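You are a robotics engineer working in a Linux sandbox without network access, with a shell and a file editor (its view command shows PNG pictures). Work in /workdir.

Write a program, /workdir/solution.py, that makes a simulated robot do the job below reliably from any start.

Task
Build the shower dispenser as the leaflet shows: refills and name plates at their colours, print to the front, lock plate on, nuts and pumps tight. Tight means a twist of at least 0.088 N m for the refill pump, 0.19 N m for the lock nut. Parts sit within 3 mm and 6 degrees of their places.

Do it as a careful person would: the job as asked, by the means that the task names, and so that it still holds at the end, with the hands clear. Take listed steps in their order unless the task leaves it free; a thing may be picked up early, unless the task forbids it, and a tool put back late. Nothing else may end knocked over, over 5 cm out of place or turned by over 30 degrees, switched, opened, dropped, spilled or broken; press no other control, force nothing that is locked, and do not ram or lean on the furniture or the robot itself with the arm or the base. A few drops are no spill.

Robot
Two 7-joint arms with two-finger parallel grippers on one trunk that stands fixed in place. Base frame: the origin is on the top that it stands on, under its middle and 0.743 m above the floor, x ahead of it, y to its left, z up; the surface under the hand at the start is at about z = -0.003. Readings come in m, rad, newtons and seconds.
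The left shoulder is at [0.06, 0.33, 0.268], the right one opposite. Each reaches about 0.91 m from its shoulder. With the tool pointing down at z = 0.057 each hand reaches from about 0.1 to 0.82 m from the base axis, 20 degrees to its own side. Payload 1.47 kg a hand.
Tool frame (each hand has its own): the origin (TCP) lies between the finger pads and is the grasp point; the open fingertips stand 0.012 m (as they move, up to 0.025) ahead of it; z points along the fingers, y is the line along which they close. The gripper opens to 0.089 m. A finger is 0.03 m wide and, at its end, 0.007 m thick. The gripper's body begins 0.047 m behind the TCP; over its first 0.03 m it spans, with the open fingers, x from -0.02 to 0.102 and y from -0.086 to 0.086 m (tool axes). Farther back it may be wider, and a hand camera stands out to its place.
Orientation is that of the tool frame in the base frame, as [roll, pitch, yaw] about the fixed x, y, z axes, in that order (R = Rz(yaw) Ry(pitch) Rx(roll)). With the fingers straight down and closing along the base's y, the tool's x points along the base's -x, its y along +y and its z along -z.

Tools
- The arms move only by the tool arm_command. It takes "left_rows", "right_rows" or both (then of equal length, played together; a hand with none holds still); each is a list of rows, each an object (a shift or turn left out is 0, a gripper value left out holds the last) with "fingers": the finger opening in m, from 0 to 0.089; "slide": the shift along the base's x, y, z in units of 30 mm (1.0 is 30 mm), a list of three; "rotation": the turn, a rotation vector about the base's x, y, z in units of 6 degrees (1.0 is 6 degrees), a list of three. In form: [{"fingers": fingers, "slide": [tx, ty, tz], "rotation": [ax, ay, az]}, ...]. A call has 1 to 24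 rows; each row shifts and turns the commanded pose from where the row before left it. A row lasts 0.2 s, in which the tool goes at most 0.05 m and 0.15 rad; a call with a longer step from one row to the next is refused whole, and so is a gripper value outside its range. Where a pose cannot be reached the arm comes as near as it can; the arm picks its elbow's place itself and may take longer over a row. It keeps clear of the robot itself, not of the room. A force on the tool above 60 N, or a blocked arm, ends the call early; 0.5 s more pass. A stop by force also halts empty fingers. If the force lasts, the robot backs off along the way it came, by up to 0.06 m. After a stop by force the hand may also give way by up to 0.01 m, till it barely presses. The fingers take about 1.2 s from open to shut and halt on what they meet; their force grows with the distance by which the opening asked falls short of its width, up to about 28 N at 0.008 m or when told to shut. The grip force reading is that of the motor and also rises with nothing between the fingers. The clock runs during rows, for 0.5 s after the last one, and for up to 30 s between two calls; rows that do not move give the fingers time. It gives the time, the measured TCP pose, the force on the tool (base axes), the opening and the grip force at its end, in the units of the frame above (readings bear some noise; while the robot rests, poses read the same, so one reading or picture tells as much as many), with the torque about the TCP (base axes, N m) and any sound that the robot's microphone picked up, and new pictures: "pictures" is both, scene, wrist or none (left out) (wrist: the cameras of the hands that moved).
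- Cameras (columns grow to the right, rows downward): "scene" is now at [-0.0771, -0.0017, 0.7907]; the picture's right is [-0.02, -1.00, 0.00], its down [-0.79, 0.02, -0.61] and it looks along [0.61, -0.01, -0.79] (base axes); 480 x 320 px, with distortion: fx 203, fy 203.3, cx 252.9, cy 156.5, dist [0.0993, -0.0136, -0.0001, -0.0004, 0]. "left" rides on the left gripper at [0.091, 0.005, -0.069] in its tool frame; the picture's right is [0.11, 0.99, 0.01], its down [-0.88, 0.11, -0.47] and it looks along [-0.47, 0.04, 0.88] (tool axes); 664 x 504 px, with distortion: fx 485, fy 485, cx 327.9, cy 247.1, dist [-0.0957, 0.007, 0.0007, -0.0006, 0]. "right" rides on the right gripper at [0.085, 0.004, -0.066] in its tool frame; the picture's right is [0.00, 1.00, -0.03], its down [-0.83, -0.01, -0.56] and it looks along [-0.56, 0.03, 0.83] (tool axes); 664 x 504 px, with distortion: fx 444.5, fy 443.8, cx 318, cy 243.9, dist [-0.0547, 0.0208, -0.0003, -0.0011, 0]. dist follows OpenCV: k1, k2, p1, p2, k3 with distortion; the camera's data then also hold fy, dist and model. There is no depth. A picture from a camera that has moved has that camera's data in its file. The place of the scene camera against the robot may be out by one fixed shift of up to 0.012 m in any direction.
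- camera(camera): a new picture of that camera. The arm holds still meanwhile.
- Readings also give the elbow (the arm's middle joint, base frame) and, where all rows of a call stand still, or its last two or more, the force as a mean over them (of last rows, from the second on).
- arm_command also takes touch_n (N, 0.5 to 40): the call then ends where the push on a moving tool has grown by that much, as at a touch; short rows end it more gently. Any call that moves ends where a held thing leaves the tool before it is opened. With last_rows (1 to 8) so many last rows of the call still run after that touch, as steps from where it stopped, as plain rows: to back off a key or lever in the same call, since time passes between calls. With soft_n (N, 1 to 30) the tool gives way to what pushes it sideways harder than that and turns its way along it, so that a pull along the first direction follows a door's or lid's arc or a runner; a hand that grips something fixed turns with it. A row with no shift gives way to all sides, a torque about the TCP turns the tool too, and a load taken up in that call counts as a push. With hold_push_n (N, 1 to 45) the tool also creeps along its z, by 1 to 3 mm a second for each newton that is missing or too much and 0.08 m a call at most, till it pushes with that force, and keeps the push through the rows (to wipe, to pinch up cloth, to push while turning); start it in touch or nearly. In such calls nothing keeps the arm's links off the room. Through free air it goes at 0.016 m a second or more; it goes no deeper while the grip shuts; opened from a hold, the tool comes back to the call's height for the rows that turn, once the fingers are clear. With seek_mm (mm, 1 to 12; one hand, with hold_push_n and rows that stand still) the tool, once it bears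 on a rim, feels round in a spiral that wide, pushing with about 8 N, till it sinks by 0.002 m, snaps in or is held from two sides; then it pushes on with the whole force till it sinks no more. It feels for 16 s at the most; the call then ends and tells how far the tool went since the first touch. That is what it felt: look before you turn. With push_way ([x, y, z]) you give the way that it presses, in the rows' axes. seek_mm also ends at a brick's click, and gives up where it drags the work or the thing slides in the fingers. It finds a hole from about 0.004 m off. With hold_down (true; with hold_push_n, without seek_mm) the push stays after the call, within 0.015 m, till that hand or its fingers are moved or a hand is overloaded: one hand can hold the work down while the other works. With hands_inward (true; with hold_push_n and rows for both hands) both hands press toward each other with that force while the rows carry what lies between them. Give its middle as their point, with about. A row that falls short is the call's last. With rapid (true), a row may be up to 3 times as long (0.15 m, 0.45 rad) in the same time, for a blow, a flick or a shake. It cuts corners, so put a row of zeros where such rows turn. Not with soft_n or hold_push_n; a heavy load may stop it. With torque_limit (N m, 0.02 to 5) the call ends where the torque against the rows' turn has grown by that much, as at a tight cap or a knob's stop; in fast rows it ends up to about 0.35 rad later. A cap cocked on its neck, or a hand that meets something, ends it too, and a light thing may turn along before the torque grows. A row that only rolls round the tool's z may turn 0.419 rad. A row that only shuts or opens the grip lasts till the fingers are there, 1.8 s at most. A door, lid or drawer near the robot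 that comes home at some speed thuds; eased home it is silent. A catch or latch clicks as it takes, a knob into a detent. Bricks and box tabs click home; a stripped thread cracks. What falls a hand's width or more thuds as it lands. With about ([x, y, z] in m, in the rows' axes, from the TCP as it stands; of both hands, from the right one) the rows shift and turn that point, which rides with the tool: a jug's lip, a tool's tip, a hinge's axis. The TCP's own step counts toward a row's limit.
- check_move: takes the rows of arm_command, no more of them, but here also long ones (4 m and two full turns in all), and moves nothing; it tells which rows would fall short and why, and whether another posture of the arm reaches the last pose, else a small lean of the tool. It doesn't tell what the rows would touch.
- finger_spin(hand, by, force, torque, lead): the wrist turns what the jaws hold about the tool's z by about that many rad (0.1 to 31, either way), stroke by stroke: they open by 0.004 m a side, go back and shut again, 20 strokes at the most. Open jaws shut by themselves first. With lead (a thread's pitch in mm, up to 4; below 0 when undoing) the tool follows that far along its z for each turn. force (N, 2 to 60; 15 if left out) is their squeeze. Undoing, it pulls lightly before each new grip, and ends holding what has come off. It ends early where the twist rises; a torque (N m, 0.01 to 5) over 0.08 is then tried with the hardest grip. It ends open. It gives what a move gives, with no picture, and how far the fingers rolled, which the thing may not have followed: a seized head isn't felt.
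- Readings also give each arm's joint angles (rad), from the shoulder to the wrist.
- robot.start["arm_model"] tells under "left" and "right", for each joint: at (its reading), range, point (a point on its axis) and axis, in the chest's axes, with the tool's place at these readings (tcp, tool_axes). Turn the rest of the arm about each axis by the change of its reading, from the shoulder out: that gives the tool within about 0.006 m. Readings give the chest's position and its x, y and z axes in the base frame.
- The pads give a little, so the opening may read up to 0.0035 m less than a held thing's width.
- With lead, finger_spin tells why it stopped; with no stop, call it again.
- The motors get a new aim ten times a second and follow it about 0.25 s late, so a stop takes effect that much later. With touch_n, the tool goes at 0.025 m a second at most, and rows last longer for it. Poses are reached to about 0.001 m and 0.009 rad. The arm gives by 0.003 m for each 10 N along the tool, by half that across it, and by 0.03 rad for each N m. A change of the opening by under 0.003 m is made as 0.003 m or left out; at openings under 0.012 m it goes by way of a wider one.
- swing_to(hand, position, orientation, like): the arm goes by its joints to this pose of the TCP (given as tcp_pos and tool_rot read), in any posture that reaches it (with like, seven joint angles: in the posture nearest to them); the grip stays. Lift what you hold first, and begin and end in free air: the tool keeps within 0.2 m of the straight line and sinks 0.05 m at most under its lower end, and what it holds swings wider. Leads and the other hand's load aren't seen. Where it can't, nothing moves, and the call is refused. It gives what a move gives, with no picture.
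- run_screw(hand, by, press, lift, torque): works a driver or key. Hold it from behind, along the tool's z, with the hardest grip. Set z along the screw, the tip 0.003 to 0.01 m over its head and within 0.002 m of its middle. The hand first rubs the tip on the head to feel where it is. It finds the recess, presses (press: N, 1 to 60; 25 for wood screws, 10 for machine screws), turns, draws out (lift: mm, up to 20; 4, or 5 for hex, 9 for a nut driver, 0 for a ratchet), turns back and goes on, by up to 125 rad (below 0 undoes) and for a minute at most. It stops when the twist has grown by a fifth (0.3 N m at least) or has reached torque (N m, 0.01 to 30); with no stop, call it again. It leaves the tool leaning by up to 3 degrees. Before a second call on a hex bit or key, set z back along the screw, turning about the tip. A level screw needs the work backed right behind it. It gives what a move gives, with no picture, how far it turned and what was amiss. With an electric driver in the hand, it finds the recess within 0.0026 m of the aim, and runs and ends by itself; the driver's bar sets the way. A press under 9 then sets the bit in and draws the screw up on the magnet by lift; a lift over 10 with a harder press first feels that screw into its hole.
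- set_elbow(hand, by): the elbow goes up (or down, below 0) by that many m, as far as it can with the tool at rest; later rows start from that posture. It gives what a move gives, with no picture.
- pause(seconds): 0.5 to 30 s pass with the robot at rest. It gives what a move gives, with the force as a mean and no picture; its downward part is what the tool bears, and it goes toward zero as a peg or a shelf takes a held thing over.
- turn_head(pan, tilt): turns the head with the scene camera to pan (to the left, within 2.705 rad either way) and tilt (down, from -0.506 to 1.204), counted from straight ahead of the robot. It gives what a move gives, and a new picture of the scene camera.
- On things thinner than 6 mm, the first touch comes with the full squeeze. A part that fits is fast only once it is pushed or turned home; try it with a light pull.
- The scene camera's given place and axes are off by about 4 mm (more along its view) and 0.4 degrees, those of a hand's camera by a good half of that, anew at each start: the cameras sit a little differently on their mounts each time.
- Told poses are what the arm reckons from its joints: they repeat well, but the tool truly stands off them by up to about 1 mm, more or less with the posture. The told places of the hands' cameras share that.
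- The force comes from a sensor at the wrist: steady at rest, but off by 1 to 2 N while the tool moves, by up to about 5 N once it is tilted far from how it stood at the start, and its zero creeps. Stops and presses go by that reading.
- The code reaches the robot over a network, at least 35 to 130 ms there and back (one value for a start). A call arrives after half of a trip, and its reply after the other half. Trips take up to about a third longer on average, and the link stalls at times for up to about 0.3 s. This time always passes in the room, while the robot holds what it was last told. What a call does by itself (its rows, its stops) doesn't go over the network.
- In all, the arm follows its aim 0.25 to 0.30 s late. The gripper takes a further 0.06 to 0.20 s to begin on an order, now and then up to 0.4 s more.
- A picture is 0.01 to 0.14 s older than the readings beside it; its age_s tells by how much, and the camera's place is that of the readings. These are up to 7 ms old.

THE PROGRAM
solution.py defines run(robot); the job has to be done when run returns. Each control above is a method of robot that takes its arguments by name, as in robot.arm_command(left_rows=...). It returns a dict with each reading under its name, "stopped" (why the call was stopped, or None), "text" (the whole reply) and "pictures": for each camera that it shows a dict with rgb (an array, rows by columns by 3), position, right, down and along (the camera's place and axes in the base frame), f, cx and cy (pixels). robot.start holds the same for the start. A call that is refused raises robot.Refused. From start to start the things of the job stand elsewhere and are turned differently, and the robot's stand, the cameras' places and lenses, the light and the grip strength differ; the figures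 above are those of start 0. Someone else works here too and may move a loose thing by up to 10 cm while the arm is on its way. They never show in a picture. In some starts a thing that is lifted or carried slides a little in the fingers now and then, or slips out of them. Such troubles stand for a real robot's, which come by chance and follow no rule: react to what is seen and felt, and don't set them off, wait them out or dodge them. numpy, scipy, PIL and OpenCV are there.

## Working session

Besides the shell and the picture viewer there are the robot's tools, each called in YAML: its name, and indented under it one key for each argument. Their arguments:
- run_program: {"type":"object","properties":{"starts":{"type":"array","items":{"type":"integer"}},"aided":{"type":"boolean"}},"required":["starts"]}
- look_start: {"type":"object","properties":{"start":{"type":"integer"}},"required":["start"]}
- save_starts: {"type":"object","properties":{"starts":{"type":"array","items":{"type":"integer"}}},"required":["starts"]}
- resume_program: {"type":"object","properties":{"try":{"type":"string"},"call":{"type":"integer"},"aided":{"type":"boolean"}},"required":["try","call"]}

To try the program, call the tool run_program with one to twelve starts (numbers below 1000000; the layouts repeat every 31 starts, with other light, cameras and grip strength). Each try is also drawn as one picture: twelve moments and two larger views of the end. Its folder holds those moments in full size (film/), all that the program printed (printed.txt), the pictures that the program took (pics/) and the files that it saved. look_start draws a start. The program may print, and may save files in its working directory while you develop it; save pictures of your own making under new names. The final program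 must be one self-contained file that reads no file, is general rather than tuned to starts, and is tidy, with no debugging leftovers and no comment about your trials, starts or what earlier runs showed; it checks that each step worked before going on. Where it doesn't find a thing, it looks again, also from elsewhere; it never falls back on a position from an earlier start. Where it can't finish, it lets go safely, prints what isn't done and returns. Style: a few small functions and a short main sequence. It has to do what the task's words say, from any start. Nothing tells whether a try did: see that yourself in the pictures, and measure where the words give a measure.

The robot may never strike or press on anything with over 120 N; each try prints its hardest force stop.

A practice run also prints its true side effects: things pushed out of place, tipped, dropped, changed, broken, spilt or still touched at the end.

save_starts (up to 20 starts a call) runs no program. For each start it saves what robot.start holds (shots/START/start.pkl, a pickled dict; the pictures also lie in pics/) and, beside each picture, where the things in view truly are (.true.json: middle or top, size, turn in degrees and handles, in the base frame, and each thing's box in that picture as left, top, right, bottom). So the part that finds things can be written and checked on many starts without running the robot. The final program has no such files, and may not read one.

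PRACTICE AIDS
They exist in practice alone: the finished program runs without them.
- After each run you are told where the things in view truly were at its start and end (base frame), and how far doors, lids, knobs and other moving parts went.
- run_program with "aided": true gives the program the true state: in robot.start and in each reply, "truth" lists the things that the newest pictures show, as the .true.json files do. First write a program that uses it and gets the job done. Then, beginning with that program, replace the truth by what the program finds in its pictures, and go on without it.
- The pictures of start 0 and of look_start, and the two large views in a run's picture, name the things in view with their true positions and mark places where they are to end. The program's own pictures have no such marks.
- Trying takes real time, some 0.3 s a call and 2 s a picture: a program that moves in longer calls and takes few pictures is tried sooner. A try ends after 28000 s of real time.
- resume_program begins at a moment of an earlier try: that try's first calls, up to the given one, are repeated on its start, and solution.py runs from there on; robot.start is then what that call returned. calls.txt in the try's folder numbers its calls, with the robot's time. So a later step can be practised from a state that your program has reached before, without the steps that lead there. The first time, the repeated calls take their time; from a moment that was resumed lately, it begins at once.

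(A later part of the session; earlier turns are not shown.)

View /workdir/pics/a114.png

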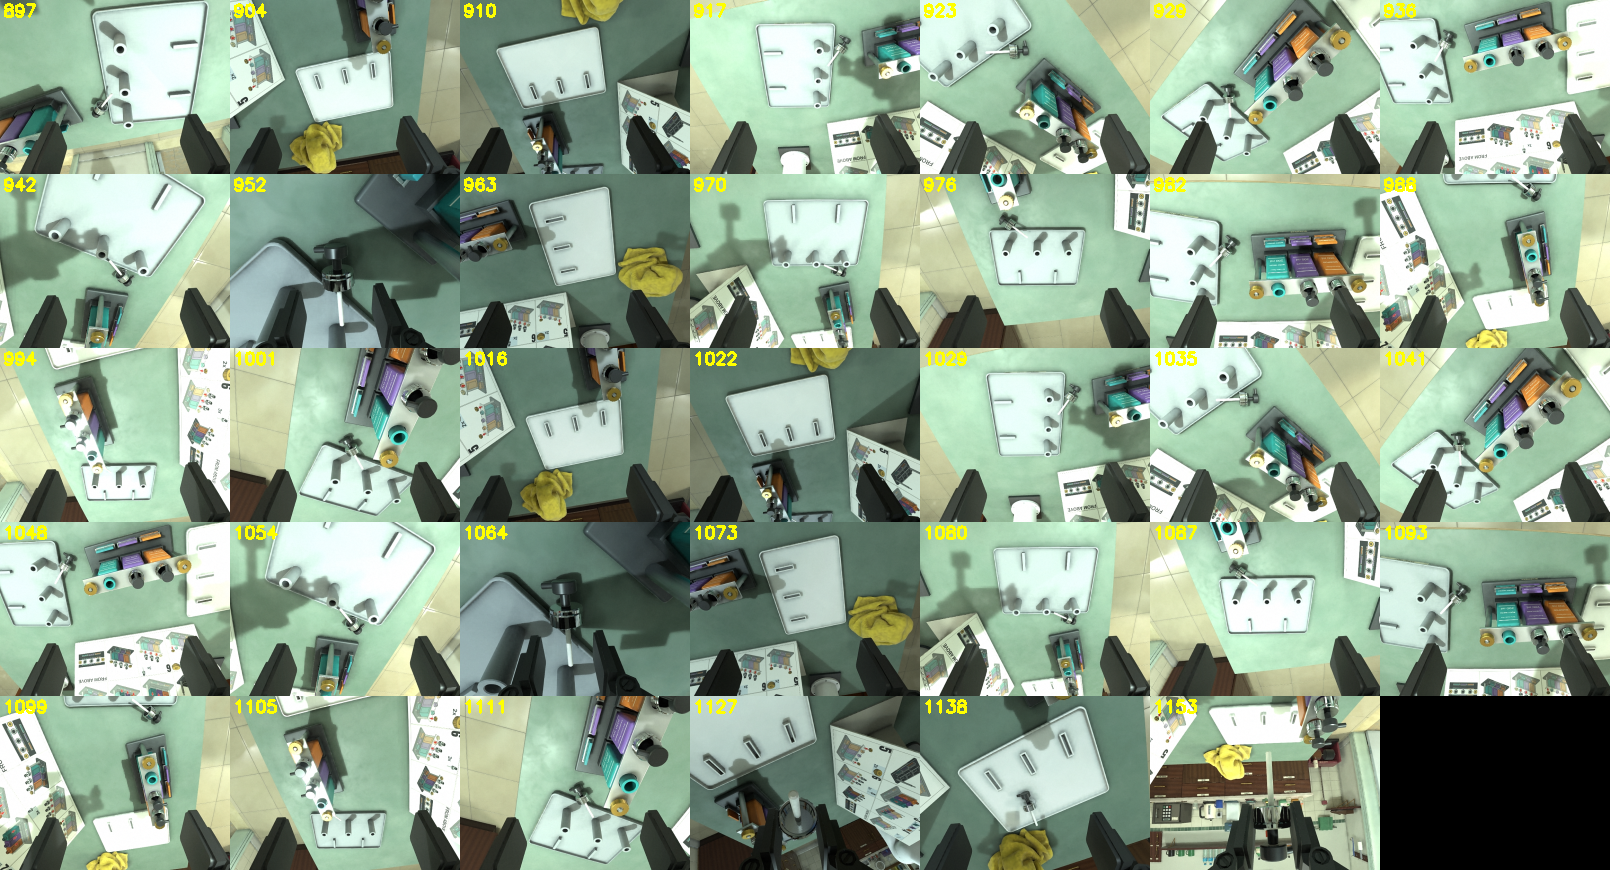

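View /workdir/pics/a115.png

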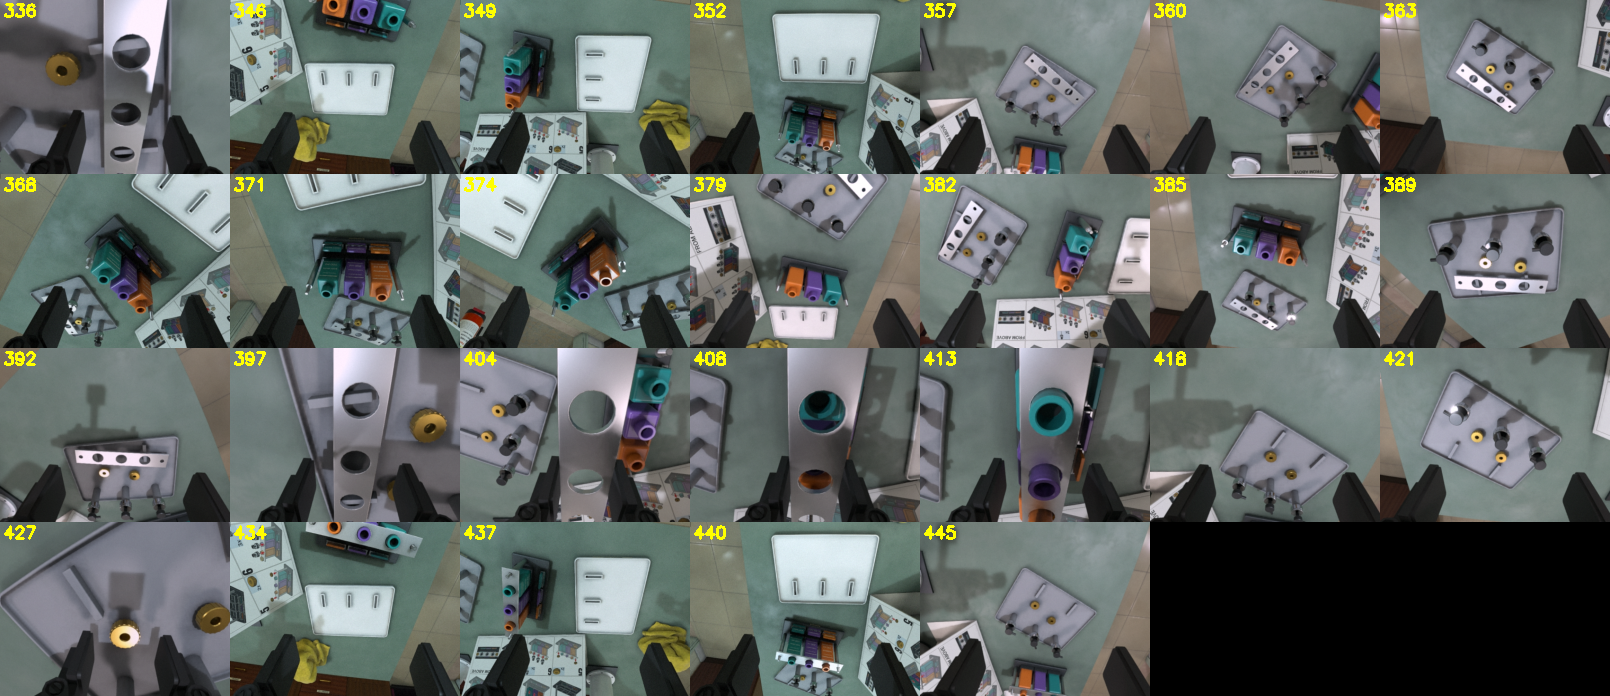

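```bash
cd /workdir && python3 - <<'E'
import cv2,glob,numpy as np
ims=[]
for n in (120,329,470,595,677,810,813,818,825,829,877,897):
    p=glob.glob(f'runs/047_start114/pics/{n:03d}_*.png')[0]
    im=cv2.resize(cv2.imread(p),(400,304),interpolation=cv2.INTER_AREA); cv2.putText(im,str(n),(3,16),0,0.55,(0,255,255),2); ims.append(im)
cv2.imwrite('pics/b114.png',np.vstack([np.hstack(ims[i:i+4]) for i in (0,4,8)]))
E
cmp solution.py runs/047_start119/solution.py && echo "solution.py is the tested file"
```

```text
solution.py is the tested file
```

View /workdir/pics/b114.png

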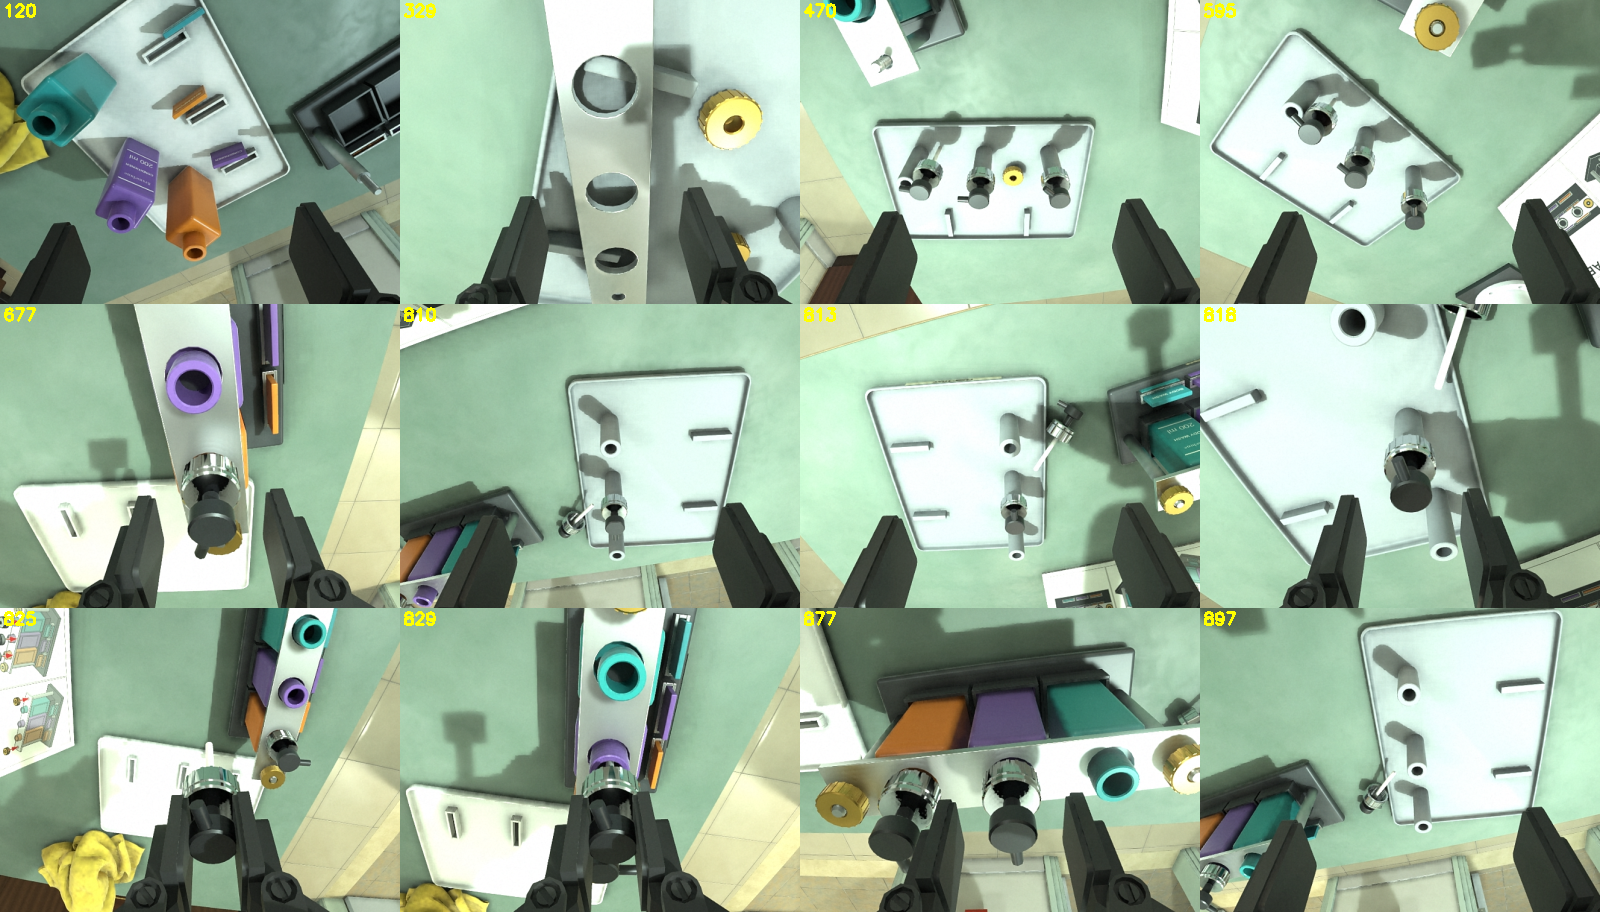

